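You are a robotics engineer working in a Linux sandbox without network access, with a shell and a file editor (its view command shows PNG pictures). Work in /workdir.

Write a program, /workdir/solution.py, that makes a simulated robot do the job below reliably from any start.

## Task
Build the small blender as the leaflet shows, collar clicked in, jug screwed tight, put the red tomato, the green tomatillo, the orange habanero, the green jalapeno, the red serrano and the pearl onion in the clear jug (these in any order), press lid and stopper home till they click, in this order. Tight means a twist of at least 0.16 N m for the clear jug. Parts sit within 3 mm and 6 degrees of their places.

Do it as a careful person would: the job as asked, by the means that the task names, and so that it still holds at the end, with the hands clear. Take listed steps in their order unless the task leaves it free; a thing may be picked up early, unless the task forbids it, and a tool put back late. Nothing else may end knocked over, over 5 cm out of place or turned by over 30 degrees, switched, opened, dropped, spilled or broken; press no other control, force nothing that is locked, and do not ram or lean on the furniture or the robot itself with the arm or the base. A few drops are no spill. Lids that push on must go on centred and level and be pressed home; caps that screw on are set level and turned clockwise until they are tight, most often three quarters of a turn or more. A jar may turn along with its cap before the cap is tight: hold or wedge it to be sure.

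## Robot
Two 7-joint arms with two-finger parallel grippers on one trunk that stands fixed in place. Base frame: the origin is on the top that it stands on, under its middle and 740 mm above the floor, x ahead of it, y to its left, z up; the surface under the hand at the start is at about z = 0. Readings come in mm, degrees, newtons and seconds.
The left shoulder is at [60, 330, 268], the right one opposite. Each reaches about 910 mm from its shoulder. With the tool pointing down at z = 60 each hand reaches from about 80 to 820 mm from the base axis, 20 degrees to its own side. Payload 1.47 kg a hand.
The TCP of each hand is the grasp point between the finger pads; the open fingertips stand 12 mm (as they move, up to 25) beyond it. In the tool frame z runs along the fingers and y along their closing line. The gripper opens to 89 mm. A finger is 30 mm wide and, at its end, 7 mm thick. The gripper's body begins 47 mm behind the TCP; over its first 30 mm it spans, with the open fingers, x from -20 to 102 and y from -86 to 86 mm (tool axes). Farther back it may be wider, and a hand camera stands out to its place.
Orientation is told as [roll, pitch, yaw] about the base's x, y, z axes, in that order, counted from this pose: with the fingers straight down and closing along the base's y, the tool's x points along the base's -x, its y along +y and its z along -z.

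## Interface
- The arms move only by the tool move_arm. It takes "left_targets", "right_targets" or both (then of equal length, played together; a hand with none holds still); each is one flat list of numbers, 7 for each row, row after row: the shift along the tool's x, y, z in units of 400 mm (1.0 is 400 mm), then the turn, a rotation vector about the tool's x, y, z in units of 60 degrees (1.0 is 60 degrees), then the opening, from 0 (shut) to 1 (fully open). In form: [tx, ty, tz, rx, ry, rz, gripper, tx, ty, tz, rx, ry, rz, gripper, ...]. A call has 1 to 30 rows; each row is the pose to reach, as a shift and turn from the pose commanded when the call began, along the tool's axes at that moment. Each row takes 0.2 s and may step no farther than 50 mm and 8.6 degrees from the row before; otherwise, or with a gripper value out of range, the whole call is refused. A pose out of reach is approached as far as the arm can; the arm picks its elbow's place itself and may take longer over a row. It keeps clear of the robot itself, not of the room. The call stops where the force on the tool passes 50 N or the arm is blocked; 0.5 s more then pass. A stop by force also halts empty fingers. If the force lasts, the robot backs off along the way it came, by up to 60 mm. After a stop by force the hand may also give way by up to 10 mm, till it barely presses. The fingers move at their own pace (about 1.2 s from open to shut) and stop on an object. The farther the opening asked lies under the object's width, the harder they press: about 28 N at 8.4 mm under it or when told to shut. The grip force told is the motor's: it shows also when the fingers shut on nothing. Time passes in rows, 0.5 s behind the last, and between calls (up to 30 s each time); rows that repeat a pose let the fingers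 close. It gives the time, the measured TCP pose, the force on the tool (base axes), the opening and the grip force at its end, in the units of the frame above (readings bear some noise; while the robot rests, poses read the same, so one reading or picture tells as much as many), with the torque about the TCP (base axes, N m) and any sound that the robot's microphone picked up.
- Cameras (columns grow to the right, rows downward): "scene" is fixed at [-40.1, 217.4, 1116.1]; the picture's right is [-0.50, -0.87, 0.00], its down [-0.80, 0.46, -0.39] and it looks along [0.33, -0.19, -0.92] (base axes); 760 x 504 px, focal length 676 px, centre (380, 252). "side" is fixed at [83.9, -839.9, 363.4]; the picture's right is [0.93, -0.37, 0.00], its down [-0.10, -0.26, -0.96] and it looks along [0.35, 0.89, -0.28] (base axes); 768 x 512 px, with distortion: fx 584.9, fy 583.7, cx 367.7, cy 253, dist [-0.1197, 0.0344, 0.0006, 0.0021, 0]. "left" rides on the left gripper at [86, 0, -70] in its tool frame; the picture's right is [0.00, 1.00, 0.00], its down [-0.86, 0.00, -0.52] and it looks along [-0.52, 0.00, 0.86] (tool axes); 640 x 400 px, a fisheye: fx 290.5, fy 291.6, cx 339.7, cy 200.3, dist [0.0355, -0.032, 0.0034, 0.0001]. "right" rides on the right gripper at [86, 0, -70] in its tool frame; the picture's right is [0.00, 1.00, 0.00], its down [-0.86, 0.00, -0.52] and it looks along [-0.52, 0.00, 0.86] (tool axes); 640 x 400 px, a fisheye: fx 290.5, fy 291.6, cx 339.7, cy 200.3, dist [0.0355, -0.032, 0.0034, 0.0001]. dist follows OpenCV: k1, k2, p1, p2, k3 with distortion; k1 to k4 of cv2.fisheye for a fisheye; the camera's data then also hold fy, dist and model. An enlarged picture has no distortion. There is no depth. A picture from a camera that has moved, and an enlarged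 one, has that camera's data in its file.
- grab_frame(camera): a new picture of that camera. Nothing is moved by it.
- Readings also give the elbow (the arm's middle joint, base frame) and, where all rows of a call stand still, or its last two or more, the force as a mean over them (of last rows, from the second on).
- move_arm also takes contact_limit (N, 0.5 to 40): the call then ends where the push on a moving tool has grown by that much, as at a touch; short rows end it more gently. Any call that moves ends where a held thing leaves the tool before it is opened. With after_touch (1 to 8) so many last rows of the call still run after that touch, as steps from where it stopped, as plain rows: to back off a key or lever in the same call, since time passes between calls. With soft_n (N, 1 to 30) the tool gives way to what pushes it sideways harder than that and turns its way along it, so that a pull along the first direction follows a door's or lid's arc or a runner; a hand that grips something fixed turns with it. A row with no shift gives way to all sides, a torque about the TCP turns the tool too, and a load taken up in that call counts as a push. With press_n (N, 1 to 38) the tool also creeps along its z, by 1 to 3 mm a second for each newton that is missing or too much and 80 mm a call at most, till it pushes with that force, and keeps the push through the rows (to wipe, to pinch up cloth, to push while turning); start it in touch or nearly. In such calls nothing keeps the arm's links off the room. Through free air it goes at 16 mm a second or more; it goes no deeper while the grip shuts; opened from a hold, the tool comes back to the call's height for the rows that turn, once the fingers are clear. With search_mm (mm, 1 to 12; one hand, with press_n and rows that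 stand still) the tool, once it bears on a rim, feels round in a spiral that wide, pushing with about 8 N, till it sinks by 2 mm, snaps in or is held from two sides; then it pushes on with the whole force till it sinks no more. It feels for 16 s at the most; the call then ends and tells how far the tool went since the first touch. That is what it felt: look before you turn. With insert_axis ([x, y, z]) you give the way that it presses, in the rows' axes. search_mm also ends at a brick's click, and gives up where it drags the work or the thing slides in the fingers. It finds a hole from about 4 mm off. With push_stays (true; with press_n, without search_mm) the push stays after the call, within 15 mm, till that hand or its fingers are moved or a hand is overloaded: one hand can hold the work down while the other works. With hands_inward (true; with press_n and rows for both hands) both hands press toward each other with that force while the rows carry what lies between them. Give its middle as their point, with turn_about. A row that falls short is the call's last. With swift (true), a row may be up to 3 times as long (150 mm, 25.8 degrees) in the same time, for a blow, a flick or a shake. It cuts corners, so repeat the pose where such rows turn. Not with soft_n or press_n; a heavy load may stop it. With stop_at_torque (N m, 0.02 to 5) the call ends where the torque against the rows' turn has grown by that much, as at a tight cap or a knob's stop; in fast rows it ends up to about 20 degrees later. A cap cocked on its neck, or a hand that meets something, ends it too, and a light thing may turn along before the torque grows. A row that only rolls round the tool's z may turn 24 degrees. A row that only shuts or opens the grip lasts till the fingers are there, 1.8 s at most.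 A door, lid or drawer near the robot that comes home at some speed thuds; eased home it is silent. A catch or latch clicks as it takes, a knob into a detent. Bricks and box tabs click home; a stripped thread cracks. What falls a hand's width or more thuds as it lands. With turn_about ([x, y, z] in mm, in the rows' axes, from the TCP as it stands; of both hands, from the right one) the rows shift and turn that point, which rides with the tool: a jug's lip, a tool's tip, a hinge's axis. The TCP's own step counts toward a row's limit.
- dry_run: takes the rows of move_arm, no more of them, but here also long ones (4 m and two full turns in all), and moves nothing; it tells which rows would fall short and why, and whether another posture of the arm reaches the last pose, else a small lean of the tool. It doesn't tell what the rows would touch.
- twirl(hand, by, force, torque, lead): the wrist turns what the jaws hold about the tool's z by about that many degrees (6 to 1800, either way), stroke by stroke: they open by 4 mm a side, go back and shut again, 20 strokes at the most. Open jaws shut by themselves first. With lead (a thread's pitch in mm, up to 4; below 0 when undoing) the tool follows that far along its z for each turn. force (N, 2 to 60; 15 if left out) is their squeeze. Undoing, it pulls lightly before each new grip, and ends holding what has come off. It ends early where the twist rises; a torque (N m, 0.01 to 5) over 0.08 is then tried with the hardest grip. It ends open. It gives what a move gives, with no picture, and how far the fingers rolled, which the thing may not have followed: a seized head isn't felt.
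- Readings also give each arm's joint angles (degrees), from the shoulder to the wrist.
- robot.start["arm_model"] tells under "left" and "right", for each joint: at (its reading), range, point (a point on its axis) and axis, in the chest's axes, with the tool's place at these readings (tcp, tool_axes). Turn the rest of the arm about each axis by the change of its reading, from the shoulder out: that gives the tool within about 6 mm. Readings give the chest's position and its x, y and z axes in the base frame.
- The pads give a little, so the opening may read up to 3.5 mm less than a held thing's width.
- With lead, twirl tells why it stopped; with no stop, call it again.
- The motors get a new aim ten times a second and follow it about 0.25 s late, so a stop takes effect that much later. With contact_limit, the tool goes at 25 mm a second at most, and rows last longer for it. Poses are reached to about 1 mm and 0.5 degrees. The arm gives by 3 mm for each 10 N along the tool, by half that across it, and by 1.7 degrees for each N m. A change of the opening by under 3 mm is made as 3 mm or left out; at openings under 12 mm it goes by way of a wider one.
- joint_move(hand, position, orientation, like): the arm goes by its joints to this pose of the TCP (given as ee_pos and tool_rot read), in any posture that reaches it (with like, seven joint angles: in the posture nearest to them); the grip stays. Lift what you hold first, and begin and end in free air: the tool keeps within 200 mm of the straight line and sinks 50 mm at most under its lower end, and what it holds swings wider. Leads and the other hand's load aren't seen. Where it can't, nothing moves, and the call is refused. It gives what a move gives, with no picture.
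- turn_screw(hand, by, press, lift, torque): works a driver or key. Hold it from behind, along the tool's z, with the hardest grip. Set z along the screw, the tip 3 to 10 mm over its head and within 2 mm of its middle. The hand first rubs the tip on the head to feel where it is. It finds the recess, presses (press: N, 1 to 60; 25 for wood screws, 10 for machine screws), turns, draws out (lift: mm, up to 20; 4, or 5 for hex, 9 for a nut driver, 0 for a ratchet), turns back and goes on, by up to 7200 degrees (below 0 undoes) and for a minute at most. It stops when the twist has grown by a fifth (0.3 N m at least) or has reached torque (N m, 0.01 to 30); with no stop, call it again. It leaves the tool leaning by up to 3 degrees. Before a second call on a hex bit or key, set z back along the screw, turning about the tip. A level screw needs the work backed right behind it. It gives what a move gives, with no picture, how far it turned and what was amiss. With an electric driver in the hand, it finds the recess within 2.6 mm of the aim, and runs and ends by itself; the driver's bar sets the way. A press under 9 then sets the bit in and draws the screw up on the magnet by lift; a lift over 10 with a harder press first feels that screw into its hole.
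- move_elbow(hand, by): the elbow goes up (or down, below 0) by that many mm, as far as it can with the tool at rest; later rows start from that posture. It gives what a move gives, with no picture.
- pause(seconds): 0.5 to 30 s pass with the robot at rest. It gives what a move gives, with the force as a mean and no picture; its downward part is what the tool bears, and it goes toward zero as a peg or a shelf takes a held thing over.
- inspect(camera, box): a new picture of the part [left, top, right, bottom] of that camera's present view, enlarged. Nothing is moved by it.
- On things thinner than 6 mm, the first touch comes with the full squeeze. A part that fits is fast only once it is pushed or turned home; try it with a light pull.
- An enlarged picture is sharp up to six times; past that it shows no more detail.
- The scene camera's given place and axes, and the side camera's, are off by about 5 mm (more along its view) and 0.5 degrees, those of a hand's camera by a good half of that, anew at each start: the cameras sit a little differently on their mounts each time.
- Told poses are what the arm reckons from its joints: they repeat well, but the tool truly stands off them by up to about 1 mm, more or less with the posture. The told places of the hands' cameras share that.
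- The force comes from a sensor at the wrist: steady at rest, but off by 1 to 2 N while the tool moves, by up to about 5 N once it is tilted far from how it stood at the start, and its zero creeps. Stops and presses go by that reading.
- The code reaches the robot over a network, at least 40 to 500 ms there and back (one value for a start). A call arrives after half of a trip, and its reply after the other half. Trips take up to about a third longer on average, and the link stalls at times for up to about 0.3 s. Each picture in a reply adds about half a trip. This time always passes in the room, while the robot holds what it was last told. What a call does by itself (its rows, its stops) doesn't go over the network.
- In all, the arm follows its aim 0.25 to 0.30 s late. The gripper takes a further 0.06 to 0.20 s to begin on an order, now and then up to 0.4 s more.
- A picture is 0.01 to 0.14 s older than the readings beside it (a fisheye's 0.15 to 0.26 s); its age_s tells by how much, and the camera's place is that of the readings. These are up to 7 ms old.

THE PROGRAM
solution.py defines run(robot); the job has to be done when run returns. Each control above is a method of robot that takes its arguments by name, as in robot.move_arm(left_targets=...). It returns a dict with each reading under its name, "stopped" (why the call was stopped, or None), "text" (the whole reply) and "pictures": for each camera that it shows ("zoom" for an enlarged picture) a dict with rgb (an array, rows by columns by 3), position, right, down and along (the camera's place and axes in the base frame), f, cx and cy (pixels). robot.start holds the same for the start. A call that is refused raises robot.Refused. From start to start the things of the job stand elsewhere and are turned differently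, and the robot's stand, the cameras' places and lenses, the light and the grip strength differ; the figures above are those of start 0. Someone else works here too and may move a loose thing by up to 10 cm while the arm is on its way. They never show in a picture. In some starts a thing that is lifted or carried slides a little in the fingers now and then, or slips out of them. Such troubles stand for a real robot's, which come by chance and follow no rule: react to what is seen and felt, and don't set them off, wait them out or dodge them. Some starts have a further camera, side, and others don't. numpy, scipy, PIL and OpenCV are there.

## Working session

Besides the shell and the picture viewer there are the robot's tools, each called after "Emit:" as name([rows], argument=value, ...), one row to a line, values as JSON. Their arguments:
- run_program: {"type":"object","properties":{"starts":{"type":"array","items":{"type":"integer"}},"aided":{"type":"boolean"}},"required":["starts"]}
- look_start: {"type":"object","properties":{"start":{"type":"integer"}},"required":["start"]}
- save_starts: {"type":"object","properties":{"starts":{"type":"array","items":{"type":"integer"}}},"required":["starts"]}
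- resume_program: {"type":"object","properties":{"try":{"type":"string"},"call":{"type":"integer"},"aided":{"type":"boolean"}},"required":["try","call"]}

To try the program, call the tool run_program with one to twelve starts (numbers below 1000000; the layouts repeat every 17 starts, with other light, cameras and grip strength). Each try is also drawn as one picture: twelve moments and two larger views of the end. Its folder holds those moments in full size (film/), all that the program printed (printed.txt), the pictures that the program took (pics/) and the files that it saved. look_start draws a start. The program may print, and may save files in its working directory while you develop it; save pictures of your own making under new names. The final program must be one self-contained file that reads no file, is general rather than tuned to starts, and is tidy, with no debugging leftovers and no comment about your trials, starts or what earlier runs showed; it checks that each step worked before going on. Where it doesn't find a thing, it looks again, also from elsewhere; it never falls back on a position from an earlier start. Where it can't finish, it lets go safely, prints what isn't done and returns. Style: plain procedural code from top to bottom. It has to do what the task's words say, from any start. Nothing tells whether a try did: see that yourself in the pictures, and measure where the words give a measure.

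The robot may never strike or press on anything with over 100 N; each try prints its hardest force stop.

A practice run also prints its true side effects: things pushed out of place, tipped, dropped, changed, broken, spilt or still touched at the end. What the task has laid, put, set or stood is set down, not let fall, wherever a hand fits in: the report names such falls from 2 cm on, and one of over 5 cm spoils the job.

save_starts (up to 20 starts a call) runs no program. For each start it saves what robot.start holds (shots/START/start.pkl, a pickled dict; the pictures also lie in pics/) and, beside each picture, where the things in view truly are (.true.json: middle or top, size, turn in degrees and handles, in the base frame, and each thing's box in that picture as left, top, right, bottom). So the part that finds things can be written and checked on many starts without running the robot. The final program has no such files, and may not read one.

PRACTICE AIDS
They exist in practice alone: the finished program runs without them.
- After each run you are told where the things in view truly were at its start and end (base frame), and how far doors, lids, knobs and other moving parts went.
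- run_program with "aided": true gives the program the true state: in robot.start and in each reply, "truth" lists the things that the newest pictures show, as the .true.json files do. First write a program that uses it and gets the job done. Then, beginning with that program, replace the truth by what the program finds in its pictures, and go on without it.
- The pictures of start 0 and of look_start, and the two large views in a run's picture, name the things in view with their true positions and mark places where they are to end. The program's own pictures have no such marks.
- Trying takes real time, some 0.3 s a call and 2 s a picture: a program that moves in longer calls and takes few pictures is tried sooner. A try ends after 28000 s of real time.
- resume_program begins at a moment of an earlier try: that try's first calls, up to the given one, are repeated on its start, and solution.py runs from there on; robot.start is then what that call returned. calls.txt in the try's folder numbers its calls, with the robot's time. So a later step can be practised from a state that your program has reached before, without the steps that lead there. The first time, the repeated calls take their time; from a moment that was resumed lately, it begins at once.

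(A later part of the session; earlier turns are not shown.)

Emit:
run_program(starts=[230,231,232,233,234,235,236,237,238,239,240,241])

```text
start 230: the program ran to its end; ended at 1071 s after 796 calls; force stops 0; side effects: none; picture: runs/057_start230/film.png
truly, at the start (base frame, mm): teal motor unit middle [302.0, -227.0, 52.0], turned -120.0 degrees; steel rotor middle [401.0, 39.0, 27.0], turned -14.0 degrees; red gasket middle [273.0, 50.0, 18.0], turned -89.0 degrees; black jug collar middle [275.0, -27.0, 18.0], turned -89.0 degrees; clear jug middle [352.0, 157.0, 44.0], turned -1.0 degrees; red tomato middle [426.0, -612.0, 26.0], turned 0.0 degrees; mini jug top [331.0, 201.0, 50.0], turned -1.0 degrees; green tomatillo middle [371.0, -566.0, 23.0], turned 0.0 degrees; orange habanero middle [382.0, -665.0, 23.0], turned 0.0 degrees; green jalapeno middle [331.0, -728.0, 16.0], turned 58.0 degrees; red serrano middle [275.0, -683.0, 14.0], turned 39.0 degrees; pearl onion middle [327.0, -620.0, 24.0], turned -40.0 degrees; teal jug lid middle [263.0, -522.0, 22.0], turned 140.0 degrees; black lid stopper middle [195.0, -635.0, 20.0], turned 140.0 degrees; yellow prep board middle [355.0, 67.0, 10.0], turned -89.0 degrees; blender leaflet middle [604.0, -240.0, 133.0], turned -91.0 degrees
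truly, at the end (base frame, mm): teal motor unit middle [274.0, -183.0, 52.0], turned -124.0 degrees; steel rotor middle [278.0, -184.0, 105.0], turned -36.0 degrees; red gasket middle [276.0, -186.0, 102.0], turned -90.0 degrees; black jug collar middle [277.0, -185.0, 102.0], turned -125.0 degrees; clear jug middle [294.0, -171.0, 179.0], turned 39.0 degrees; red tomato middle [273.0, -172.0, 141.0], turned 29.0 degrees; mini jug top [277.0, -185.0, 136.0], turned 39.0 degrees; green tomatillo middle [292.0, -201.0, 147.0], turned 30.0 degrees; orange habanero middle [271.0, -185.0, 170.0], turned 65.0 degrees; green jalapeno middle [307.0, -179.0, 154.0], turned -44.0 degrees; red serrano middle [287.0, -215.0, 166.0], turned 11.0 degrees; pearl onion middle [257.0, -204.0, 152.0], turned 62.0 degrees; teal jug lid middle [277.0, -185.0, 260.0], turned 153.0 degrees; black lid stopper middle [277.0, -185.0, 276.0], turned -71.0 degrees; grey prep board middle [283.0, -617.0, 4.0], turned 140.0 degrees; striped tortilla cloth middle [330.0, 308.0, 18.0], its own corners [[436.0, 272.0, 4.0], [385.0, 352.0, 7.0], [282.0, 281.0, 8.0], [368.0, 304.0, 22.0]], 19% lying open
truly, parts that move: window handle turns from 0 (shut) to 90 (open) degrees: 0 at the start, 0 to 0 on the way, 0 at the end
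The blender is built, filled and closed.

start 231: the program ran to its end; ended at 1049 s after 761 calls; force stops 0; side effects: none; picture: runs/057_start231/film.png
truly, at the start (base frame, mm): teal motor unit middle [400.0, -191.0, 52.0], turned 171.0 degrees; steel rotor middle [419.0, 71.0, 27.0], turned 109.0 degrees; red gasket middle [275.0, 120.0, 18.0], turned -88.0 degrees; black jug collar middle [278.0, 43.0, 18.0], turned -88.0 degrees; clear jug middle [436.0, 217.0, 44.0], turned -83.0 degrees; red tomato middle [304.0, -624.0, 26.0], turned -143.0 degrees; mini jug top [476.0, 245.0, 50.0], turned -83.0 degrees; green tomatillo middle [376.0, -627.0, 23.0], turned -143.0 degrees; orange habanero middle [307.0, -554.0, 23.0], turned -143.0 degrees; green jalapeno middle [309.0, -474.0, 16.0], turned -84.0 degrees; red serrano middle [381.0, -476.0, 14.0], turned -104.0 degrees; pearl onion middle [377.0, -557.0, 24.0], turned 177.0 degrees; teal jug lid middle [488.0, -596.0, 22.0], turned -3.0 degrees; black lid stopper middle [474.0, -465.0, 20.0], turned -3.0 degrees; blender leaflet middle [614.0, -123.0, 133.0], turned -89.0 degrees; yellow prep board middle [356.0, 138.0, 10.0], turned -88.0 degrees
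truly, at the end (base frame, mm): teal motor unit middle [397.0, -194.0, 52.0], turned 165.0 degrees; steel rotor middle [397.0, -198.0, 105.0], turned 64.0 degrees; red gasket middle [397.0, -199.0, 102.0], turned 179.0 degrees; black jug collar middle [396.0, -198.0, 102.0], turned 166.0 degrees; clear jug middle [385.0, -179.0, 179.0], turned 121.0 degrees; red tomato middle [386.0, -208.0, 140.0], turned -27.0 degrees; mini jug top [396.0, -198.0, 136.0], turned 121.0 degrees; green tomatillo middle [403.0, -178.0, 146.0], turned -49.0 degrees; orange habanero middle [418.0, -204.0, 145.0], turned -118.0 degrees; green jalapeno middle [405.0, -227.0, 152.0], turned 14.0 degrees; red serrano middle [409.0, -196.0, 164.0], turned 48.0 degrees; pearl onion middle [374.0, -182.0, 165.0], turned -108.0 degrees; teal jug lid middle [396.0, -198.0, 260.0], turned 48.0 degrees; black lid stopper middle [396.0, -198.0, 276.0], turned 33.0 degrees; striped tortilla cloth middle [330.0, 408.0, 18.0], its own corners [[436.0, 372.0, 4.0], [385.0, 452.0, 7.0], [282.0, 381.0, 8.0], [368.0, 404.0, 22.0]], 19% lying open; grey prep board middle [416.0, -533.0, 4.0], turned -3.0 degrees
The blender is built, filled and closed.

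start 232: the program ran to its end; ended at 1060 s after 770 calls; force stops 0; side effects: none; picture: runs/057_start232/film.png
truly, at the start (base frame, mm): teal motor unit middle [408.0, -264.0, 52.0], turned -68.0 degrees; steel rotor middle [334.0, 159.0, 27.0], turned -43.0 degrees; red gasket middle [282.0, 48.0, 18.0], turned -97.0 degrees; black jug collar middle [451.0, -57.0, 18.0], turned 40.0 degrees; clear jug middle [524.0, 160.0, 43.0], turned -20.0 degrees; red tomato middle [217.0, -727.0, 26.0], turned -112.0 degrees; mini jug top [520.0, 208.0, 50.0], turned -20.0 degrees; green tomatillo middle [280.0, -692.0, 23.0], turned -112.0 degrees; orange habanero middle [184.0, -665.0, 23.0], turned -112.0 degrees; green jalapeno middle [145.0, -595.0, 16.0], turned -54.0 degrees; red serrano middle [207.0, -560.0, 14.0], turned -73.0 degrees; pearl onion middle [246.0, -631.0, 24.0], turned -152.0 degrees; teal jug lid middle [360.0, -609.0, 22.0], turned 28.0 degrees; black lid stopper middle [282.0, -503.0, 20.0], turned 28.0 degrees; yellow prep board middle [365.0, 52.0, 10.0], turned -97.0 degrees; grey prep board middle [266.0, -591.0, 4.0], turned 28.0 degrees
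truly, at the end (base frame, mm): teal motor unit middle [405.0, -266.0, 52.0], turned -72.0 degrees; steel rotor middle [409.0, -266.0, 105.0], turned -85.0 degrees; red gasket middle [408.0, -266.0, 102.0], turned -63.0 degrees; black jug collar middle [409.0, -265.0, 102.0], turned -72.0 degrees; clear jug middle [408.0, -243.0, 179.0], turned 93.0 degrees; red tomato middle [417.0, -256.0, 139.0], turned 1.0 degrees; mini jug top [409.0, -265.0, 136.0], turned 93.0 degrees; green tomatillo middle [392.0, -280.0, 146.0], turned -32.0 degrees; orange habanero middle [387.0, -250.0, 156.0], turned 126.0 degrees; green jalapeno middle [410.0, -264.0, 168.0], turned 14.0 degrees; red serrano middle [426.0, -266.0, 175.0], turned 36.0 degrees; pearl onion middle [424.0, -285.0, 159.0], turned -133.0 degrees; teal jug lid middle [409.0, -265.0, 260.0], turned 81.0 degrees; black lid stopper middle [409.0, -265.0, 276.0], turned 66.0 degrees; grey prep board middle [266.0, -591.0, 4.0], turned 28.0 degrees; striped tortilla cloth middle [330.0, 308.0, 18.0], its own corners [[436.0, 272.0, 4.0], [385.0, 352.0, 7.0], [282.0, 281.0, 8.0], [368.0, 304.0, 22.0]], 19% lying open
truly, parts that move: window handle turns from 0 (shut) to 90 (open) degrees: 0 at the start, 0 to 0 on the way, 0 at the end
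The blender is built, filled and closed.

start 233: the program ran to its end; ended at 1188 s after 764 calls; force stops 0; side effects: none; picture: runs/057_start233/film.png
truly, at the start (base frame, mm): teal motor unit middle [399.0, 74.0, 52.0], turned -54.0 degrees; steel rotor middle [248.0, 439.0, 27.0], turned 28.0 degrees; red gasket middle [274.0, 331.0, 18.0], turned -87.0 degrees; black jug collar middle [236.0, 241.0, 18.0], turned 31.0 degrees; clear jug middle [510.0, 398.0, 41.0], turned 15.0 degrees; red tomato middle [445.0, -402.0, 26.0], turned -36.0 degrees; mini jug top [478.0, 435.0, 50.0], turned 15.0 degrees; green tomatillo middle [427.0, -332.0, 23.0], turned -36.0 degrees; orange habanero middle [377.0, -419.0, 23.0], turned -36.0 degrees; green jalapeno middle [300.0, -440.0, 16.0], turned 22.0 degrees; red serrano middle [281.0, -370.0, 14.0], turned 3.0 degrees; pearl onion middle [360.0, -351.0, 24.0], turned -76.0 degrees; teal jug lid middle [366.0, -234.0, 22.0], turned 104.0 degrees; black lid stopper middle [244.0, -284.0, 20.0], turned 104.0 degrees; blender leaflet middle [624.0, 63.0, 133.0], turned -89.0 degrees; yellow prep board middle [355.0, 350.0, 10.0], turned -87.0 degrees
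truly, at the end (base frame, mm): teal motor unit middle [399.0, 75.0, 52.0], turned -56.0 degrees; steel rotor middle [401.0, 78.0, 105.0], turned -48.0 degrees; red gasket middle [401.0, 76.0, 102.0], turned -153.0 degrees; black jug collar middle [402.0, 77.0, 102.0], turned 123.0 degrees; clear jug middle [386.0, 92.0, 179.0], turned 138.0 degrees; red tomato middle [414.0, 72.0, 139.0], turned 46.0 degrees; mini jug top [402.0, 77.0, 136.0], turned 138.0 degrees; green tomatillo middle [387.0, 93.0, 147.0], turned 40.0 degrees; orange habanero middle [417.0, 100.0, 157.0], turned -87.0 degrees; green jalapeno middle [380.0, 91.0, 172.0], turned 48.0 degrees; red serrano middle [427.0, 61.0, 161.0], turned 55.0 degrees; pearl onion middle [384.0, 60.0, 160.0], turned -22.0 degrees; teal jug lid middle [402.0, 77.0, 260.0], turned 136.0 degrees; black lid stopper middle [402.0, 77.0, 276.0], turned 79.0 degrees; striped tortilla cloth middle [330.0, 608.0, 18.0], its own corners [[436.0, 572.0, 4.0], [384.0, 652.0, 7.0], [282.0, 581.0, 8.0], [367.0, 604.0, 22.0]], 19% lying open; yellow prep board middle [355.0, 350.0, 10.0], turned -87.0 degrees
truly, parts that move: window sash turns from 0 (shut) to 80 (open) degrees: 0 at the start, 0 to 0 on the way, 0 at the end
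The blender is built, filled and closed.

start 234: the program ran to its end; ended at 1108 s after 760 calls; force stops 0; side effects: none; picture: runs/057_start234/film.png
truly, at the start (base frame, mm): teal motor unit middle [325.0, 36.0, 52.0], turned 104.0 degrees; steel rotor middle [478.0, 192.0, 27.0], turned -121.0 degrees; red gasket middle [288.0, 280.0, 18.0], turned -90.0 degrees; black jug collar middle [309.0, 410.0, 18.0], turned -37.0 degrees; clear jug middle [477.0, 414.0, 44.0], turned 129.0 degrees; red tomato middle [172.0, -241.0, 26.0], turned 151.0 degrees; mini jug top [457.0, 370.0, 50.0], turned 129.0 degrees; green tomatillo middle [198.0, -308.0, 23.0], turned 151.0 degrees; orange habanero middle [237.0, -216.0, 23.0], turned 151.0 degrees; green jalapeno middle [311.0, -186.0, 16.0], turned -151.0 degrees; red serrano middle [338.0, -252.0, 14.0], turned -170.0 degrees; pearl onion middle [263.0, -281.0, 24.0], turned 111.0 degrees; teal jug lid middle [272.0, -398.0, 22.0], turned -69.0 degrees; black lid stopper middle [386.0, -332.0, 20.0], turned -69.0 degrees; yellow prep board middle [370.0, 295.0, 10.0], turned -90.0 degrees; blender leaflet middle [625.0, 30.0, 133.0], turned -90.0 degrees
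truly, at the end (base frame, mm): teal motor unit middle [326.0, 37.0, 52.0], turned 99.0 degrees; steel rotor middle [322.0, 38.0, 105.0], turned -140.0 degrees; red gasket middle [324.0, 36.0, 102.0], turned -137.0 degrees; black jug collar middle [323.0, 36.0, 102.0], turned -84.0 degrees; clear jug middle [301.0, 32.0, 179.0], turned -168.0 degrees; red tomato middle [326.0, 24.0, 140.0], turned 145.0 degrees; mini jug top [323.0, 36.0, 136.0], turned -168.0 degrees; green tomatillo middle [319.0, 57.0, 145.0], turned -159.0 degrees; orange habanero middle [348.0, 45.0, 152.0], turned 91.0 degrees; green jalapeno middle [327.0, 39.0, 166.0], turned -117.0 degrees; red serrano middle [314.0, 52.0, 172.0], turned -56.0 degrees; pearl onion middle [297.0, 36.0, 161.0], turned 117.0 degrees; teal jug lid middle [323.0, 36.0, 260.0], turned -9.0 degrees; black lid stopper middle [323.0, 36.0, 276.0], turned -10.0 degrees; striped tortilla cloth middle [330.0, 558.0, 18.0], its own corners [[436.0, 522.0, 4.0], [384.0, 602.0, 7.0], [282.0, 531.0, 8.0], [367.0, 554.0, 22.0]], 19% lying open
truly, parts that move: window handle turns from 0 (shut) to 90 (open) degrees: 0 at the start, 0 to 0 on the way, 0 at the end
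The blender is built, filled and closed.

start 235: the program ran to its end; ended at 993 s after 743 calls; force stops 0; side effects: none; picture: runs/057_start235/film.png
truly, at the start (base frame, mm): teal motor unit middle [413.0, 60.0, 52.0], turned -78.0 degrees; steel rotor middle [366.0, 248.0, 28.0], turned -94.0 degrees; red gasket middle [289.0, 325.0, 18.0], turned -94.0 degrees; black jug collar middle [208.0, 241.0, 14.0], turned -144.0 degrees; clear jug middle [476.0, 392.0, 44.0], turned -66.0 degrees; red tomato middle [355.0, -380.0, 26.0], turned -75.0 degrees; mini jug top [507.0, 429.0, 50.0], turned -66.0 degrees; green tomatillo middle [385.0, -315.0, 23.0], turned -75.0 degrees; orange habanero middle [292.0, -351.0, 23.0], turned -75.0 degrees; green jalapeno middle [218.0, -318.0, 16.0], turned -17.0 degrees; red serrano middle [247.0, -253.0, 14.0], turned -36.0 degrees; pearl onion middle [321.0, -287.0, 24.0], turned -115.0 degrees; teal jug lid middle [399.0, -200.0, 22.0], turned 65.0 degrees; black lid stopper middle [272.0, -163.0, 20.0], turned 65.0 degrees; grey prep board middle [313.0, -242.0, 4.0], turned 65.0 degrees; blender leaflet middle [625.0, 80.0, 133.0], turned -90.0 degrees
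truly, at the end (base frame, mm): teal motor unit middle [413.0, 61.0, 52.0], turned -80.0 degrees; steel rotor middle [417.0, 62.0, 105.0], turned -97.0 degrees; red gasket middle [417.0, 60.0, 102.0], turned -148.0 degrees; black jug collar middle [417.0, 62.0, 102.0], turned -80.0 degrees; clear jug middle [412.0, 83.0, 179.0], turned 102.0 degrees; red tomato middle [406.0, 69.0, 139.0], turned -72.0 degrees; mini jug top [417.0, 62.0, 136.0], turned 102.0 degrees; green tomatillo middle [440.0, 60.0, 147.0], turned -158.0 degrees; orange habanero middle [428.0, 84.0, 162.0], turned -59.0 degrees; green jalapeno middle [396.0, 57.0, 164.0], turned 47.0 degrees; red serrano middle [429.0, 48.0, 166.0], turned -17.0 degrees; pearl onion middle [415.0, 36.0, 149.0], turned 4.0 degrees; teal jug lid middle [417.0, 62.0, 260.0], turned 78.0 degrees; black lid stopper middle [417.0, 62.0, 276.0], turned 90.0 degrees; striped tortilla cloth middle [330.0, 608.0, 18.0], its own corners [[436.0, 572.0, 4.0], [385.0, 652.0, 7.0], [282.0, 581.0, 8.0], [368.0, 604.0, 22.0]], 19% lying open; yellow prep board middle [372.0, 334.0, 10.0], turned -94.0 degrees
truly, parts that move: window handle turns from 0 (shut) to 90 (open) degrees: 0 at the start, 0 to 0 on the way, 0 at the end
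The blender is built, filled and closed.

start 236: the program ran to its end; ended at 1150 s after 779 calls; force stops 0; side effects: none; picture: runs/057_start236/film.png
truly, at the start (base frame, mm): teal motor unit middle [387.0, 184.0, 52.0], turned -179.0 degrees; steel rotor middle [242.0, 513.0, 27.0], turned 164.0 degrees; red gasket middle [288.0, 430.0, 18.0], turned -90.0 degrees; black jug collar middle [253.0, 343.0, 18.0], turned 9.0 degrees; clear jug middle [411.0, 392.0, 45.0], turned -92.0 degrees; red tomato middle [153.0, -132.0, 26.0], turned -168.0 degrees; mini jug top [455.0, 412.0, 50.0], turned -92.0 degrees; green tomatillo middle [217.0, -165.0, 23.0], turned -168.0 degrees; orange habanero middle [185.0, -70.0, 23.0], turned -168.0 degrees; green jalapeno middle [221.0, 2.0, 16.0], turned -109.0 degrees; red serrano middle [286.0, -30.0, 14.0], turned -129.0 degrees; pearl onion middle [248.0, -102.0, 24.0], turned 152.0 degrees; teal jug lid middle [332.0, -184.0, 22.0], turned -28.0 degrees; black lid stopper middle [374.0, -59.0, 20.0], turned -28.0 degrees; yellow prep board middle [370.0, 445.0, 10.0], turned -90.0 degrees; striped tortilla cloth middle [330.0, 708.0, 18.0], its own corners [[436.0, 672.0, 4.0], [384.0, 752.0, 7.0], [282.0, 681.0, 8.0], [367.0, 704.0, 22.0]], 19% lying open
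truly, at the end (base frame, mm): teal motor unit middle [388.0, 185.0, 52.0], turned 176.0 degrees; steel rotor middle [388.0, 180.0, 105.0], turned 70.0 degrees; red gasket middle [387.0, 182.0, 102.0], turned 178.0 degrees; black jug collar middle [387.0, 181.0, 102.0], turned -4.0 degrees; clear jug middle [368.0, 171.0, 179.0], turned -153.0 degrees; red tomato middle [397.0, 188.0, 139.0], turned -146.0 degrees; mini jug top [387.0, 181.0, 136.0], turned -153.0 degrees; green tomatillo middle [376.0, 161.0, 147.0], turned -29.0 degrees; orange habanero middle [404.0, 163.0, 161.0], turned -172.0 degrees; green jalapeno middle [396.0, 210.0, 160.0], turned -8.0 degrees; red serrano middle [401.0, 191.0, 162.0], turned 30.0 degrees; pearl onion middle [365.0, 193.0, 156.0], turned -124.0 degrees; teal jug lid middle [387.0, 181.0, 260.0], turned 3.0 degrees; black lid stopper middle [387.0, 181.0, 276.0], turned -13.0 degrees; yellow prep board middle [370.0, 445.0, 10.0], turned -90.0 degrees; striped tortilla cloth middle [330.0, 708.0, 18.0], its own corners [[436.0, 672.0, 4.0], [384.0, 752.0, 7.0], [282.0, 681.0, 8.0], [367.0, 704.0, 22.0]], 19% lying open
truly, parts that move: window sash turns from 0 (shut) to 80 (open) degrees: 0 at the start, 0 to 0 on the way, 0 at the end
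The blender is built, filled and closed.

start 237: the program ran to its end; ended at 1098 s after 799 calls; force stops 0; side effects: none; picture: runs/057_start237/film.png
truly, at the start (base frame, mm): teal motor unit middle [290.0, -216.0, 52.0], turned -160.0 degrees; steel rotor middle [454.0, -45.0, 27.0], turned -24.0 degrees; red gasket middle [288.0, 30.0, 18.0], turned -90.0 degrees; black jug collar middle [204.0, 12.0, 14.0], turned 177.0 degrees; clear jug middle [438.0, 185.0, 44.0], turned 8.0 degrees; red tomato middle [204.0, -438.0, 26.0], turned 115.0 degrees; mini jug top [410.0, 225.0, 50.0], turned 8.0 degrees; green tomatillo middle [185.0, -507.0, 23.0], turned 115.0 degrees; orange habanero middle [271.0, -456.0, 23.0], turned 115.0 degrees; green jalapeno middle [349.0, -476.0, 16.0], turned 173.0 degrees; red serrano middle [331.0, -545.0, 14.0], turned 154.0 degrees; pearl onion middle [253.0, -524.0, 24.0], turned 75.0 degrees; teal jug lid middle [191.0, -623.0, 22.0], turned -105.0 degrees; black lid stopper middle [321.0, -638.0, 20.0], turned -105.0 degrees; yellow prep board middle [370.0, 45.0, 10.0], turned -90.0 degrees; blender leaflet middle [620.0, -258.0, 133.0], turned -88.0 degrees
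truly, at the end (base frame, mm): teal motor unit middle [296.0, -215.0, 52.0], turned -171.0 degrees; steel rotor middle [296.0, -220.0, 105.0], turned -58.0 degrees; red gasket middle [298.0, -219.0, 102.0], turned -63.0 degrees; black jug collar middle [297.0, -219.0, 102.0], turned -169.0 degrees; clear jug middle [304.0, -198.0, 179.0], turned 71.0 degrees; red tomato middle [301.0, -208.0, 139.0], turned -152.0 degrees; mini jug top [297.0, -219.0, 136.0], turned 71.0 degrees; green tomatillo middle [284.0, -237.0, 147.0], turned 168.0 degrees; orange habanero middle [318.0, -234.0, 149.0], turned -40.0 degrees; green jalapeno middle [273.0, -210.0, 139.0], turned -74.0 degrees; red serrano middle [326.0, -230.0, 167.0], turned -102.0 degrees; pearl onion middle [294.0, -215.0, 173.0], turned 162.0 degrees; teal jug lid middle [297.0, -218.0, 260.0], turned -99.0 degrees; black lid stopper middle [297.0, -218.0, 276.0], turned -39.0 degrees; grey prep board middle [268.0, -567.0, 4.0], turned -105.0 degrees; striped tortilla cloth middle [330.0, 308.0, 18.0], its own corners [[436.0, 272.0, 4.0], [384.0, 352.0, 7.0], [282.0, 281.0, 8.0], [367.0, 304.0, 22.0]], 19% lying open
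The blender is built, filled and closed.

start 238: the program ran to its end; ended at 1156 s after 788 calls; force stops 0; side effects: none; picture: runs/057_start238/film.png
truly, at the start (base frame, mm): teal motor unit middle [314.0, 85.0, 52.0], turned -72.0 degrees; steel rotor middle [447.0, 267.0, 27.0], turned 71.0 degrees; red gasket middle [288.0, 330.0, 18.0], turned -90.0 degrees; black jug collar middle [202.0, 312.0, 14.0], turned 176.0 degrees; clear jug middle [426.0, 470.0, 44.0], turned 42.0 degrees; red tomato middle [246.0, -355.0, 26.0], turned -122.0 degrees; mini jug top [381.0, 487.0, 50.0], turned 42.0 degrees; green tomatillo middle [314.0, -333.0, 23.0], turned -122.0 degrees; orange habanero middle [225.0, -289.0, 23.0], turned -123.0 degrees; green jalapeno middle [199.0, -212.0, 16.0], turned -64.0 degrees; red serrano middle [267.0, -189.0, 14.0], turned -83.0 degrees; pearl onion middle [292.0, -267.0, 24.0], turned -162.0 degrees; teal jug lid middle [409.0, -266.0, 22.0], turned 18.0 degrees; black lid stopper middle [350.0, -148.0, 20.0], turned 18.0 degrees; yellow prep board middle [370.0, 345.0, 10.0], turned -90.0 degrees; blender leaflet middle [620.0, 103.0, 133.0], turned -88.0 degrees
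truly, at the end (base frame, mm): teal motor unit middle [313.0, 83.0, 52.0], turned -76.0 degrees; steel rotor middle [317.0, 84.0, 105.0], turned 38.0 degrees; red gasket middle [317.0, 82.0, 102.0], turned -138.0 degrees; black jug collar middle [317.0, 83.0, 102.0], turned 103.0 degrees; clear jug middle [302.0, 99.0, 179.0], turned 134.0 degrees; red tomato middle [311.0, 73.0, 139.0], turned -63.0 degrees; mini jug top [317.0, 84.0, 136.0], turned 134.0 degrees; green tomatillo middle [340.0, 92.0, 150.0], turned -69.0 degrees; orange habanero middle [335.0, 65.0, 164.0], turned -157.0 degrees; green jalapeno middle [309.0, 102.0, 137.0], turned -148.0 degrees; red serrano middle [305.0, 97.0, 154.0], turned -32.0 degrees; pearl onion middle [303.0, 60.0, 169.0], turned 119.0 degrees; teal jug lid middle [317.0, 83.0, 261.0], turned 52.0 degrees; black lid stopper middle [317.0, 83.0, 277.0], turned 50.0 degrees; striped tortilla cloth middle [330.0, 608.0, 18.0], its own corners [[436.0, 572.0, 4.0], [384.0, 652.0, 7.0], [282.0, 581.0, 8.0], [367.0, 604.0, 22.0]], 19% lying open; yellow prep board middle [370.0, 345.0, 10.0], turned -90.0 degrees
truly, parts that move: window sash turns from 0 (shut) to 80 (open) degrees: 0 at the start, 0 to 0 on the way, 0 at the end
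The blender is built, filled and closed.

start 239: the program ran to its end; ended at 1530 s after 901 calls; force stops 0; side effects: none; picture: runs/057_start239/film.png
truly, at the start (base frame, mm): teal motor unit middle [402.0, -177.0, 52.0], turned 10.0 degrees; steel rotor middle [468.0, 57.0, 27.0], turned 179.0 degrees; red gasket middle [295.0, 72.0, 18.0], turned -89.0 degrees; black jug collar middle [203.0, 32.0, 10.0], turned -56.0 degrees; clear jug middle [456.0, 194.0, 44.0], turned -78.0 degrees; red tomato middle [264.0, -424.0, 26.0], turned 103.0 degrees; mini jug top [494.0, 225.0, 50.0], turned -78.0 degrees; green tomatillo middle [232.0, -489.0, 23.0], turned 103.0 degrees; orange habanero middle [326.0, -456.0, 23.0], turned 103.0 degrees; green jalapeno middle [398.0, -491.0, 16.0], turned 161.0 degrees; red serrano middle [367.0, -555.0, 14.0], turned 142.0 degrees; pearl onion middle [295.0, -519.0, 24.0], turned 63.0 degrees; teal jug lid middle [214.0, -603.0, 22.0], turned -117.0 degrees; black lid stopper middle [339.0, -644.0, 20.0], turned -117.0 degrees; blender leaflet middle [630.0, -158.0, 133.0], turned -90.0 degrees; yellow prep board middle [376.0, 88.0, 10.0], turned -89.0 degrees
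truly, at the end (base frame, mm): teal motor unit middle [402.0, -176.0, 52.0], turned 10.0 degrees; steel rotor middle [400.0, -173.0, 105.0], turned 131.0 degrees; red gasket middle [402.0, -172.0, 102.0], turned -160.0 degrees; black jug collar middle [401.0, -173.0, 102.0], turned 10.0 degrees; clear jug middle [405.0, -194.0, 179.0], turned -81.0 degrees; red tomato middle [411.0, -182.0, 140.0], turned -159.0 degrees; mini jug top [401.0, -173.0, 136.0], turned -81.0 degrees; green tomatillo middle [392.0, -152.0, 145.0], turned -160.0 degrees; orange habanero middle [398.0, -169.0, 169.0], turned 178.0 degrees; green jalapeno middle [426.0, -164.0, 157.0], turned -109.0 degrees; red serrano middle [423.0, -197.0, 156.0], turned -137.0 degrees; pearl onion middle [377.0, -184.0, 151.0], turned -156.0 degrees; teal jug lid middle [401.0, -173.0, 260.0], turned -83.0 degrees; black lid stopper middle [401.0, -173.0, 276.0], turned -46.0 degrees; grey prep board middle [302.0, -564.0, 4.0], turned -117.0 degrees; striped tortilla cloth middle [330.0, 358.0, 18.0], its own corners [[436.0, 322.0, 4.0], [385.0, 402.0, 7.0], [282.0, 331.0, 8.0], [368.0, 354.0, 22.0]], 19% lying open
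The collar slipped out of the hand.
The gasket slipped out of the hand.
The blender is built, filled and closed.

start 240: the program ran to its end; ended at 1001 s after 747 calls; force stops 0; side effects: none; picture: runs/057_start240/film.png
truly, at the start (base frame, mm): teal motor unit middle [319.0, -125.0, 52.0], turned -70.0 degrees; steel rotor middle [382.0, 153.0, 27.0], turned -86.0 degrees; red gasket middle [224.0, 132.0, 18.0], turned -90.0 degrees; black jug collar middle [417.0, 61.0, 18.0], turned 84.0 degrees; clear jug middle [230.0, 275.0, 43.0], turned 90.0 degrees; red tomato middle [204.0, -608.0, 26.0], turned -146.0 degrees; mini jug top [187.0, 254.0, 50.0], turned 90.0 degrees; green tomatillo middle [275.0, -615.0, 23.0], turned -146.0 degrees; orange habanero middle [210.0, -538.0, 23.0], turned -146.0 degrees; green jalapeno middle [217.0, -458.0, 16.0], turned -88.0 degrees; red serrano middle [289.0, -464.0, 14.0], turned -107.0 degrees; pearl onion middle [281.0, -545.0, 24.0], turned 174.0 degrees; teal jug lid middle [389.0, -590.0, 22.0], turned -6.0 degrees; black lid stopper middle [382.0, -459.0, 20.0], turned -6.0 degrees; blender leaflet middle [566.0, -129.0, 133.0], turned -91.0 degrees; red peg middle [10.0, -965.0, 8.0], turned -6.0 degrees
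truly, at the end (base frame, mm): teal motor unit middle [315.0, -126.0, 52.0], turned -77.0 degrees; steel rotor middle [319.0, -125.0, 105.0], turned -103.0 degrees; red gasket middle [318.0, -126.0, 102.0], turned 171.0 degrees; black jug collar middle [318.0, -126.0, 102.0], turned 104.0 degrees; clear jug middle [313.0, -104.0, 179.0], turned 103.0 degrees; red tomato middle [306.0, -121.0, 139.0], turned -60.0 degrees; mini jug top [318.0, -126.0, 136.0], turned 103.0 degrees; green tomatillo middle [336.0, -137.0, 144.0], turned -122.0 degrees; orange habanero middle [310.0, -149.0, 158.0], turned 17.0 degrees; green jalapeno middle [302.0, -127.0, 167.0], turned -3.0 degrees; red serrano middle [339.0, -148.0, 166.0], turned 42.0 degrees; pearl onion middle [333.0, -105.0, 159.0], turned -34.0 degrees; teal jug lid middle [318.0, -126.0, 260.0], turned 136.0 degrees; black lid stopper middle [318.0, -126.0, 276.0], turned 44.0 degrees; grey prep board middle [320.0, -523.0, 4.0], turned -6.0 degrees; striped tortilla cloth middle [280.0, 408.0, 18.0], its own corners [[386.0, 372.0, 4.0], [334.0, 452.0, 7.0], [232.0, 381.0, 8.0], [317.0, 404.0, 22.0]], 19% lying open
truly, parts that move: window handle turns from 0 (shut) to 90 (open) degrees: 0 at the start, 0 to 0 on the way, 0 at the end
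The blender is built, filled and closed.

start 241: the program ran to its end; ended at 1216 s after 864 calls; force stops 0; side effects: none; picture: runs/057_start241/film.png
truly, at the start (base frame, mm): teal motor unit middle [318.0, -246.0, 52.0], turned 13.0 degrees; steel rotor middle [378.0, -38.0, 28.0], turned -88.0 degrees; red gasket middle [294.0, 31.0, 18.0], turned -88.0 degrees; black jug collar middle [476.0, -44.0, 18.0], turned -79.0 degrees; clear jug middle [330.0, 157.0, 44.0], turned 159.0 degrees; red tomato middle [248.0, -745.0, 26.0], turned -95.0 degrees; mini jug top [335.0, 108.0, 50.0], turned 159.0 degrees; green tomatillo middle [299.0, -694.0, 23.0], turned -95.0 degrees; orange habanero middle [199.0, -696.0, 23.0], turned -95.0 degrees; green jalapeno middle [140.0, -641.0, 16.0], turned -36.0 degrees; red serrano middle [189.0, -589.0, 14.0], turned -55.0 degrees; pearl onion middle [248.0, -646.0, 24.0], turned -134.0 degrees; teal jug lid middle [350.0, -590.0, 22.0], turned 45.0 degrees; black lid stopper middle [244.0, -513.0, 20.0], turned 46.0 degrees; yellow prep board middle [376.0, 48.0, 10.0], turned -88.0 degrees; blender leaflet middle [629.0, -231.0, 133.0], turned -89.0 degrees
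truly, at the end (base frame, mm): teal motor unit middle [316.0, -246.0, 52.0], turned 10.0 degrees; steel rotor middle [315.0, -241.0, 105.0], turned -110.0 degrees; red gasket middle [315.0, -243.0, 101.0], turned 142.0 degrees; black jug collar middle [315.0, -243.0, 102.0], turned -170.0 degrees; clear jug middle [311.0, -221.0, 179.0], turned 101.0 degrees; red tomato middle [305.0, -251.0, 139.0], turned 0.0 degrees; mini jug top [315.0, -243.0, 136.0], turned 101.0 degrees; green tomatillo middle [327.0, -223.0, 147.0], turned -39.0 degrees; orange habanero middle [320.0, -240.0, 170.0], turned -7.0 degrees; green jalapeno middle [299.0, -268.0, 160.0], turned -37.0 degrees; red serrano middle [282.0, -239.0, 158.0], turned -111.0 degrees; pearl onion middle [339.0, -256.0, 153.0], turned -72.0 degrees; teal jug lid middle [315.0, -243.0, 260.0], turned 30.0 degrees; black lid stopper middle [315.0, -243.0, 276.0], turned 104.0 degrees; grey prep board middle [255.0, -602.0, 4.0], turned 46.0 degrees; striped tortilla cloth middle [330.0, 308.0, 18.0], its own corners [[436.0, 272.0, 4.0], [385.0, 352.0, 7.0], [282.0, 281.0, 8.0], [368.0, 304.0, 22.0]], 19% lying open
truly, parts that move: window handle turns from 0 (shut) to 90 (open) degrees: 0 at the start, 0 to 0 on the way, 0 at the end
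The rotor slipped out of the hand.
The lid slipped out of the hand.
The blender is built, filled and closed.
```

```bash
cd /workdir; ls runs/057_start238 | head; head -c 1500 runs/057_start238/calls.txt; echo; tail -n 70 runs/057_start238/calls.txt | cut -c1-220; for d in runs/057_*; do echo "$d: $(grep -ci click $d/calls.txt) $(cat $d/printed.txt | tr '\n' '|')"; done
```

```text
calls.txt
film
film.png
pics
printed.txt
solution.py
1 0.9 s move_arm
2 2.1 s move_arm
3 3.0 s move_arm
4 6.9 s joint_move
5 10.7 s joint_move
6 11.8 s move_arm
7 12.1 s grab_frame
8 14.6 s joint_move
9 16.5 s move_arm
10 16.7 s grab_frame
11 19.6 s joint_move
12 20.8 s move_arm
13 21.0 s grab_frame
14 23.9 s joint_move
15 25.4 s joint_move
16 26.6 s move_arm
17 26.8 s grab_frame
18 28.5 s joint_move
19 29.6 s move_arm
20 29.8 s grab_frame
21 33.4 s joint_move
22 34.7 s move_arm
23 34.9 s grab_frame
24 45.3 s joint_move
25 48.0 s joint_move
26 49.1 s move_arm
27 49.3 s inspect
28 53.1 s joint_move
29 53.3 s dry_run
30 54.4 s joint_move
31 54.6 s dry_run
32 56.8 s move_arm
33 57.9 s move_arm
34 58.1 s inspect
35 60.9 s move_arm
36 62.1 s move_arm
37 62.3 s inspect
38 65.0 s move_arm
39 66.2 s move_arm
40 66.4 s inspect
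41 68.6 s move_arm
42 70.1 s move_arm
43 72.5 s joint_move
44 75.5 s joint_move
45 75.7 s dry_run
46 76.9 s joint_move
47 77.1 s dry_run
48 79.4 s move_arm
49 80.5 s move_arm
50 80.7 s inspect
51 83.5 s move_arm
52 84.6 s move_arm
53 84.8 s inspect
54 87.7 s move_arm
55 88.9 s move_arm
56 89.0 s inspect
57 91.2 s move_arm
58 92.7 s move_arm
59 95.4 s joint_move
60 97.7 s joint_move
61 98.8 s move_arm
62 99.0 s inspect
63 102.9 s joint_move
64 104.0 s move_arm
65 104.2 s inspect
66 106.5 s move_arm
67 108.8 s move_arm
68 111.4 s joint_move
69 111.7 s dry_run
70 114.1 s move_arm
71 115.2 s move_arm
72 115.4 s inspect
73 117.9 s move_arm
74 119.6 s move_arm
75 120.8 s move_arm
76 121.9 s move_arm
77 123.1 s move_arm

719 1062.0 s joint_move
720 1063.6 s joint_move
721 1064.8 s move_arm
722 1065.0 s inspect
723 1068.8 s joint_move
724 1069.9 s move_arm
725 1070.1 s inspect
726 1072.2 s move_arm
727 1073.3 s move_arm
728 1074.5 s joint_move
729 1074.7 s dry_run
730 1077.2 s move_arm
731 1078.4 s move_arm
732 1078.6 s inspect
733 1080.4 s move_arm
734 1082.1 s move_arm
735 1083.3 s move_arm
736 1084.4 s move_arm
737 1085.5 s move_arm
738 1086.7 s move_arm
739 1087.8 s move_arm
740 1089.8 s move_arm
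741 1091.9 s move_arm
742 1093.2 s move_arm
743 1095.2 s move_arm
744 1096.6 s move_arm
745 1097.9 s move_arm
746 1100.2 s joint_move
747 1100.4 s dry_run
748 1102.4 s move_arm
749 1102.6 s inspect
750 1104.3 s move_arm
751 1106.5 s move_arm
752 1107.6 s move_arm
753 1107.8 s inspect
754 1109.1 s move_arm
755 1109.3 s inspect
756 1110.4 s move_arm
757 1112.6 s move_arm
758 1113.8 s move_arm
759 1114.9 s move_arm
760 1116.0 s move_arm
761 1117.2 s move_arm
762 1118.3 s move_arm
763 1119.5 s move_arm
764 1121.2 s move_arm
765 1122.5 s move_arm
766 1123.4 s move_arm
767 1124.8 s move_arm
768 1126.3 s move_arm
769 1128.1 s move_arm
770 1129.2 s move_arm
771 1130.5 s move_arm
772 1131.7 s move_arm
773 1132.8 s move_arm
774 1134.0 s move_arm
775 1135.1 s move_arm
776 1136.3 s move_arm
777 1137.8 s move_arm
778 1139.0 s move_arm
779 1140.6 s move_arm
780 1142.1 s move_arm
781 1143.7 s move_arm
782 1145.2 s move_arm
783 1146.8 s move_arm
784 1148.3 s move_arm
785 1150.1 s move_arm
786 1151.2 s move_arm
787 1153.3 s move_arm
788 1156.1 s joint_move
runs/057_start230: 0 The blender is built, filled and closed.|
runs/057_start231: 0 The blender is built, filled and closed.|
runs/057_start232: 0 The blender is built, filled and closed.|
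runs/057_start233: 0 The blender is built, filled and closed.|
runs/057_start234: 0 The blender is built, filled and closed.|
runs/057_start235: 0 The blender is built, filled and closed.|
runs/057_start236: 0 The blender is built, filled and closed.|
runs/057_start237: 0 The blender is built, filled and closed.|
runs/057_start238: 0 The blender is built, filled and closed.|
runs/057_start239: 0 The collar slipped out of the hand.|The gasket slipped out of the hand.|The blender is built, filled and closed.|
runs/057_start240: 0 The blender is built, filled and closed.|
runs/057_start241: 0 The rotor slipped out of the hand.|The lid slipped out of the hand.|The blender is built, filled and closed.|
```

View /workdir/runs/057_start238/film.png

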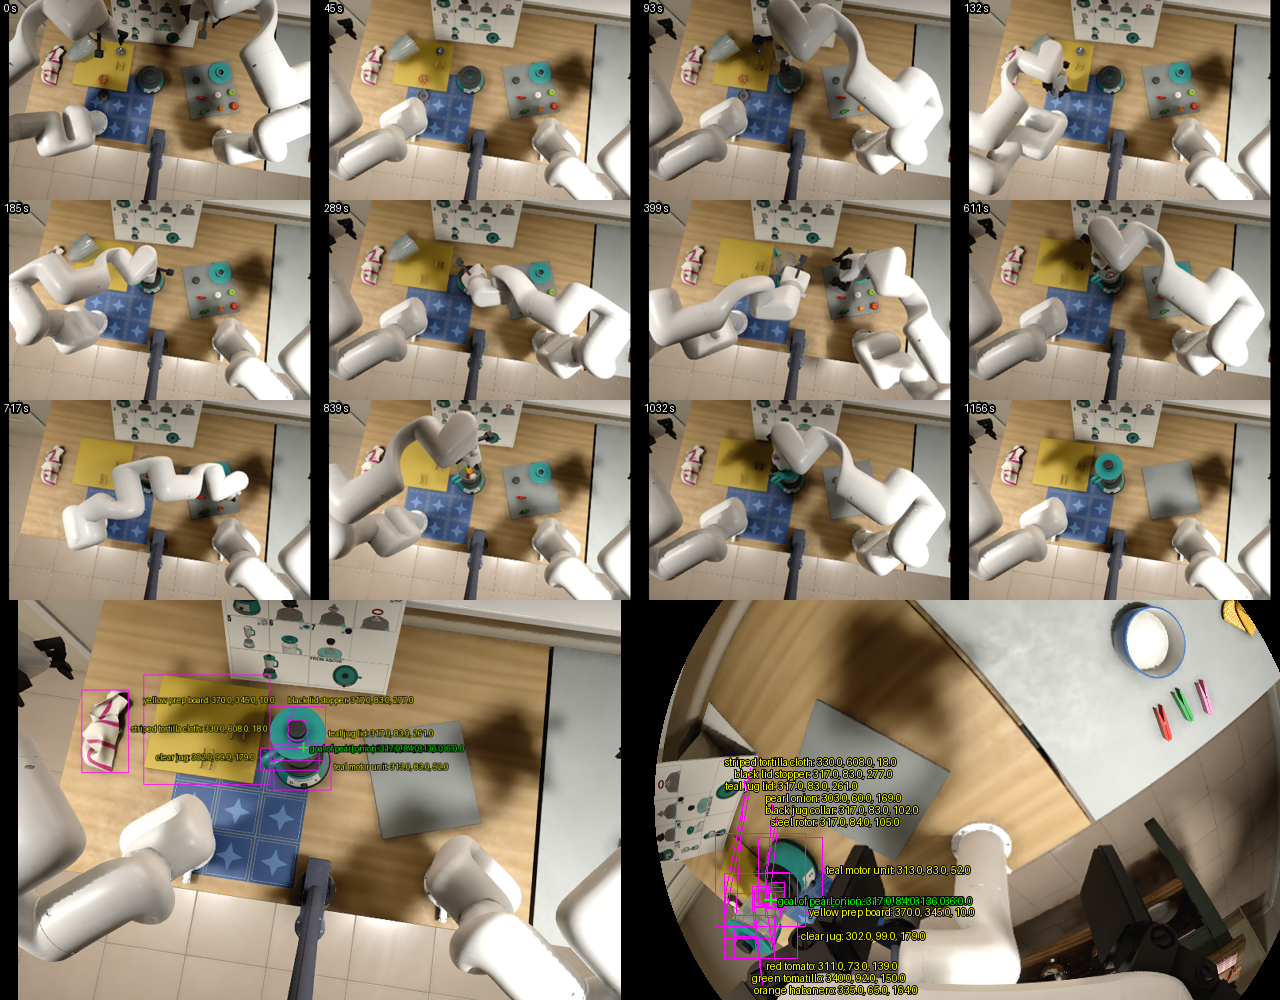

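```bash
cd /workdir && cat src/h_run.py; grep -n "^def " src/g_place.py
```

```text
# ---------------------------------------------------------------- the job

def get_bearings():
    """Finds the things, and sets both cameras right."""
    for hand in HANDS:
        rise(hand)
    survey()
    stands = leads("motor")
    locate("motor")
    state["stand"] = min(stands or [things["motor"]], key=lambda place: apart(place[:, 3], axis_point(0)))
    for name in LOOKS:
        assume(name)
    for attempt in range(9):
        waiting = sorted(filter(state["handicap"].get, HANDS), key=lambda hand: apart(shoulder(hand), axis_point(0)))
        if len(waiting) < 2:
            slide_back(HANDS)
        if not waiting:
            break
        hand = waiting[-1] if attempt % 3 == 2 else waiting[0]
        if calibrate(hand):
            state["handicap"][hand] = 0
        else:
            locate("motor")
    if len(waiting) == 2:
        raise Trouble("the motor unit couldn't be measured")
    locate("jug")


def fit_collar():
    press_home("collar", put_in("collar"), 97, 6)


def fit_rotor():
    withdraw(put_in("rotor"))


def fit_gasket():
    hand = put_in("gasket")
    nudge(hand, 40 * Z, pace=8)
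    withdraw(hand)
    state["tried"].clear()
    for _ in range(10):
        pose = sight_gasket(hand)
        if slant(pose) < 6 and pose[2, 3] < 102.5:
            return
        hand = tamp_gasket(pose)
    raise Trouble("the gasket wouldn't lie flat")


def fit_jug():
    withdraw(put_in("jug"))
    screw_tight()


def add_vegetable(name):
    withdraw(put_in(name))


def fit_lid():
    press_home("lid", put_in("lid"), 260, 62)


def fit_stopper():
    press_home("stopper", put_in("stopper"), 290, 6)


def run(robot):
    begin(robot)
    steps = [
        ("looking the table over", get_bearings),
        ("clicking the collar in", fit_collar),
        ("setting the rotor in", fit_rotor),
        ("laying the gasket in", fit_gasket),
        ("screwing the jug on", fit_jug),
        *((f"putting the {name} in", lambda name=name: add_vegetable(name)) for name in VEGETABLES),
        ("pressing the lid home", fit_lid),
        ("pressing the stopper home", fit_stopper),
    ]
    try:
        while steps:
            state["tried"].clear()
            steps[0][1]()
            steps.pop(0)
        print("The blender is built, filled and closed.")
    except (Trouble, robot.Refused) as trouble:
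        print(f"Stopped because {trouble}. Not done: {', '.join(what for what, _ in steps)}.")
    for hand in HANDS:
        if state["held"][hand]:
            put_back(hand)
        park(hand)
11:def seat_for(name, held, yaw):
26:def orbited(pose, by):
31:def ways_to_seat(name, hand, held):
41:def bring(name, hand, checked):
62:def feel_in(name, hand, height):
77:def lower(name, hand, goal):
96:def release(name, hand):
108:def put_in(name):
141:def sight_gasket(hand):
155:def tamp_gasket(pose):
179:def press_home(name, hand, height, opening):
199:def twist(hand):
205:def orbit(hand, by, **options):
215:def catch_thread(hand):
227:def rim_pinch(around, heading):
231:def stroke(hand):
252:def screw_tight():
```

```bash
cd /workdir && sed -n 96,140p src/g_place.py; sed -n 175,290p src/g_place.py; grep -n "click" src/*.py
```

```text
def release(name, hand):
    """Lets go of a thing that is in its place."""
    if name in VEGETABLES:
        let_go(hand, state["opening"][hand] + 6)
    else:
        yaw = bearing((tool(hand) @ state["held"][hand][1])[:3, 0])
        things[name] = shift(axis_point(SEATS[name][0] - 1)) @ turn(Z, yaw)
        nudge(hand, 0.5 * Z)
        let_go(hand, GRIPS[name][1] + {"gasket": 3.5, "jug": 22}.get(name, 11))
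    state["built"].append(name)


def put_in(name):
    """Takes a thing to its place in the blender and lets go of it there; gives the hand, still at that place.

    A thing that won't go in, or that hangs loose, is put back and gripped afresh.
    """
    for _ in range(5):
        try:
            hand, lost = pick_up(name), False
            for _ in range(4):
                if hangs_loose(name, hand):
                    break
                if lost:
                    find_blender([other(hand)])
                    slide_back([other(hand)])
                goal = bring(name, hand, lost)
                lost = goal is None
                if goal is not None and lower(name, hand, goal):
                    release(name, hand)
                    return hand
            put_back(hand)
        except Slipped:
            hand = next(hand for hand in HANDS if state["held"][hand])
            fall, source = (pose @ state["held"][hand][1] for pose in (tool(hand), state["origin"]))
            if name in VEGETABLES and apart(fall[:, 3], axis_point(0)) < 25:
                release(name, hand)
                return hand
            print(f"The {name} slipped out of the hand.")
            state["spotted"][name] = [(2, shift(pose[:2, 3], 20)) for pose in (fall, source)]
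            may_have_fallen(name)
            back_off(name, hand)
    raise Trouble(f"the {name} didn't get into its place")


    withdraw(hand)
    return hand


def press_home(name, hand, height, opening):
    """Presses a part's face at that height down with the fingertips, harder step by step, until it clicks."""
    heading = bearing(tool(hand)[:3, 0])
    nudge(hand, 30 * Z, pace=10)
    set_opening(hand, opening)
    for off in 0, 40, -40:
        pose = shift(axis_point(height + tip_reach(opening))) @ downward(heading + off)
        move(hand, shift(0, 0, 28) @ pose)
        settle(hand, shift(0, 0, 8) @ pose)
        touch(hand, shift(0, 0, -2) @ pose)
        for push in range(6, 37, 5):
            wait(hand, 4, press_n=push, soft_n=2)
            if "snap" in state["heard"] or "click" in state["heard"]:
                return withdraw(hand)
        nudge(hand, 28 * Z, pace=5)
    raise Trouble(f"the {name} didn't click home")


# ---------------------------------------------------------------- screwing the jug on

def twist(hand):
    """The torque with which the jug resists a clockwise turn, in N m, plus the sensor's offset."""
    lever = (tool(hand)[:3, 3] - axis_point(RIM_HEIGHT)) / 1000
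    return (read(hand, "ft_torque") + np.cross(lever, force(hand)))[2]


def orbit(hand, by, **options):
    """Turns the held jug about its axis while pressing it down lightly; gives how far the hand turned."""
    start = tool(hand)
    up, count = start[2, :3], int(abs(by) / 4.01) + 1
    rows = [row(hand, turn(up, by * min(i / count, 1))) for i in range(1, count + 4)]
    centre = carry(np.linalg.inv(start), axis_point(112))
    play(hand, rows, turn_about=centre.tolist(), insert_axis=(-up).tolist(), press_n=2, **options)
    return rotation_of(tool(hand) @ np.linalg.inv(start))[2]


def catch_thread(hand):
    """Gives the jug a first part turn and tries it with a light pull; true if the thread holds it."""
    turned = sum(orbit(hand, -20, soft_n=2, stop_at_torque=0.2) for _ in range(3))
    pose = tool(hand)
    if touch(hand, shift(0, 0, 7) @ pose, 4):
        move(hand, pose, 2, hold=1)
        return True
    move(hand, orbited(tool(hand), -turned / 2))
    move(hand, orbited(tool(hand), -turned / 2))
    return False


def rim_pinch(around, heading):
    return things["jug"] @ turn(Z, around) @ shift(49.8, 0, 147.3) @ turn(Y, 5) @ downward(heading)


def stroke(hand):
    """Pinches the jug's wall and turns it clockwise as far as the arm goes; true once it is tight.

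    It is tight when the twist is far over what is asked, or has been well over it for a good part of the stroke.
    """
    wait(hand)
    offset, rest, turned, twists = twist(hand), force(hand), 0, [0]
    if not 3 < set_opening(hand, 0) < 9:
        return False
    while turned < (130 if twists[-1] < 0.1 else 160) and len(twists) < 45:
        if twists[-1] < 0.1 and np.linalg.norm((force(hand) - rest)[:2]) > 3:
            wait(hand, 4, soft_n=1)
        by = orbit(hand, -10 if twists[-1] < 0.1 else -3)
        things["jug"] = shift(0, 0, max(by / 55, 104 - things["jug"][2, 3])) @ orbited(things["jug"], by)
        turned -= by
        twists.append(twist(hand) - offset)
        if min(twists[-2:]) > 0.38 or np.sum(np.greater(twists, 0.2)) > 7:
            return True
    return False


def screw_tight():
    """Turns the jug clockwise by its rim, stroke by stroke, until the twist shows that it is tight."""
    for _ in range(7):
        options = []
        for around in range(40, 321, 20):
            for heading in 90, -90:
                pose = rim_pinch(around, heading)
                path = [shift(0, 0, 70) @ pose, *(orbited(pose, -by) for by in range(0, 141, 35))]
                options += [option(hand, [above(hand, path[0]), *path], 30, pinch=(around, heading)) for hand in HANDS]
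        way = start_on(options, state["built"])
        hand, before = way and way["hand"], axis_point(0)
        if not (way and sight_blender(hand, 110) and apart(axis_point(0), before) < 10
                and move(hand, way["path"][1]) and sight_blender(hand, 8)):
            find_blender(HANDS)
            continue
        set_opening(hand, 30)
        settle(hand, shift(0, 0, 25) @ rim_pinch(*way["pinch"]), 0.6)
        tight = not touch(hand, rim_pinch(*way["pinch"])) and stroke(hand)
        set_opening(hand, 30)
        withdraw(hand)
        if tight:
            things["jug"][2, 3] = 104
            return
    raise Trouble("the jug didn't come tight")
src/g_place.py:180:    """Presses a part's face at that height down with the fingertips, harder step by step, until it clicks."""
src/g_place.py:191:            if "snap" in state["heard"] or "click" in state["heard"]:
src/g_place.py:194:    raise Trouble(f"the {name} didn't click home")
src/h_run.py:73:        ("clicking the collar in", fit_collar),
```

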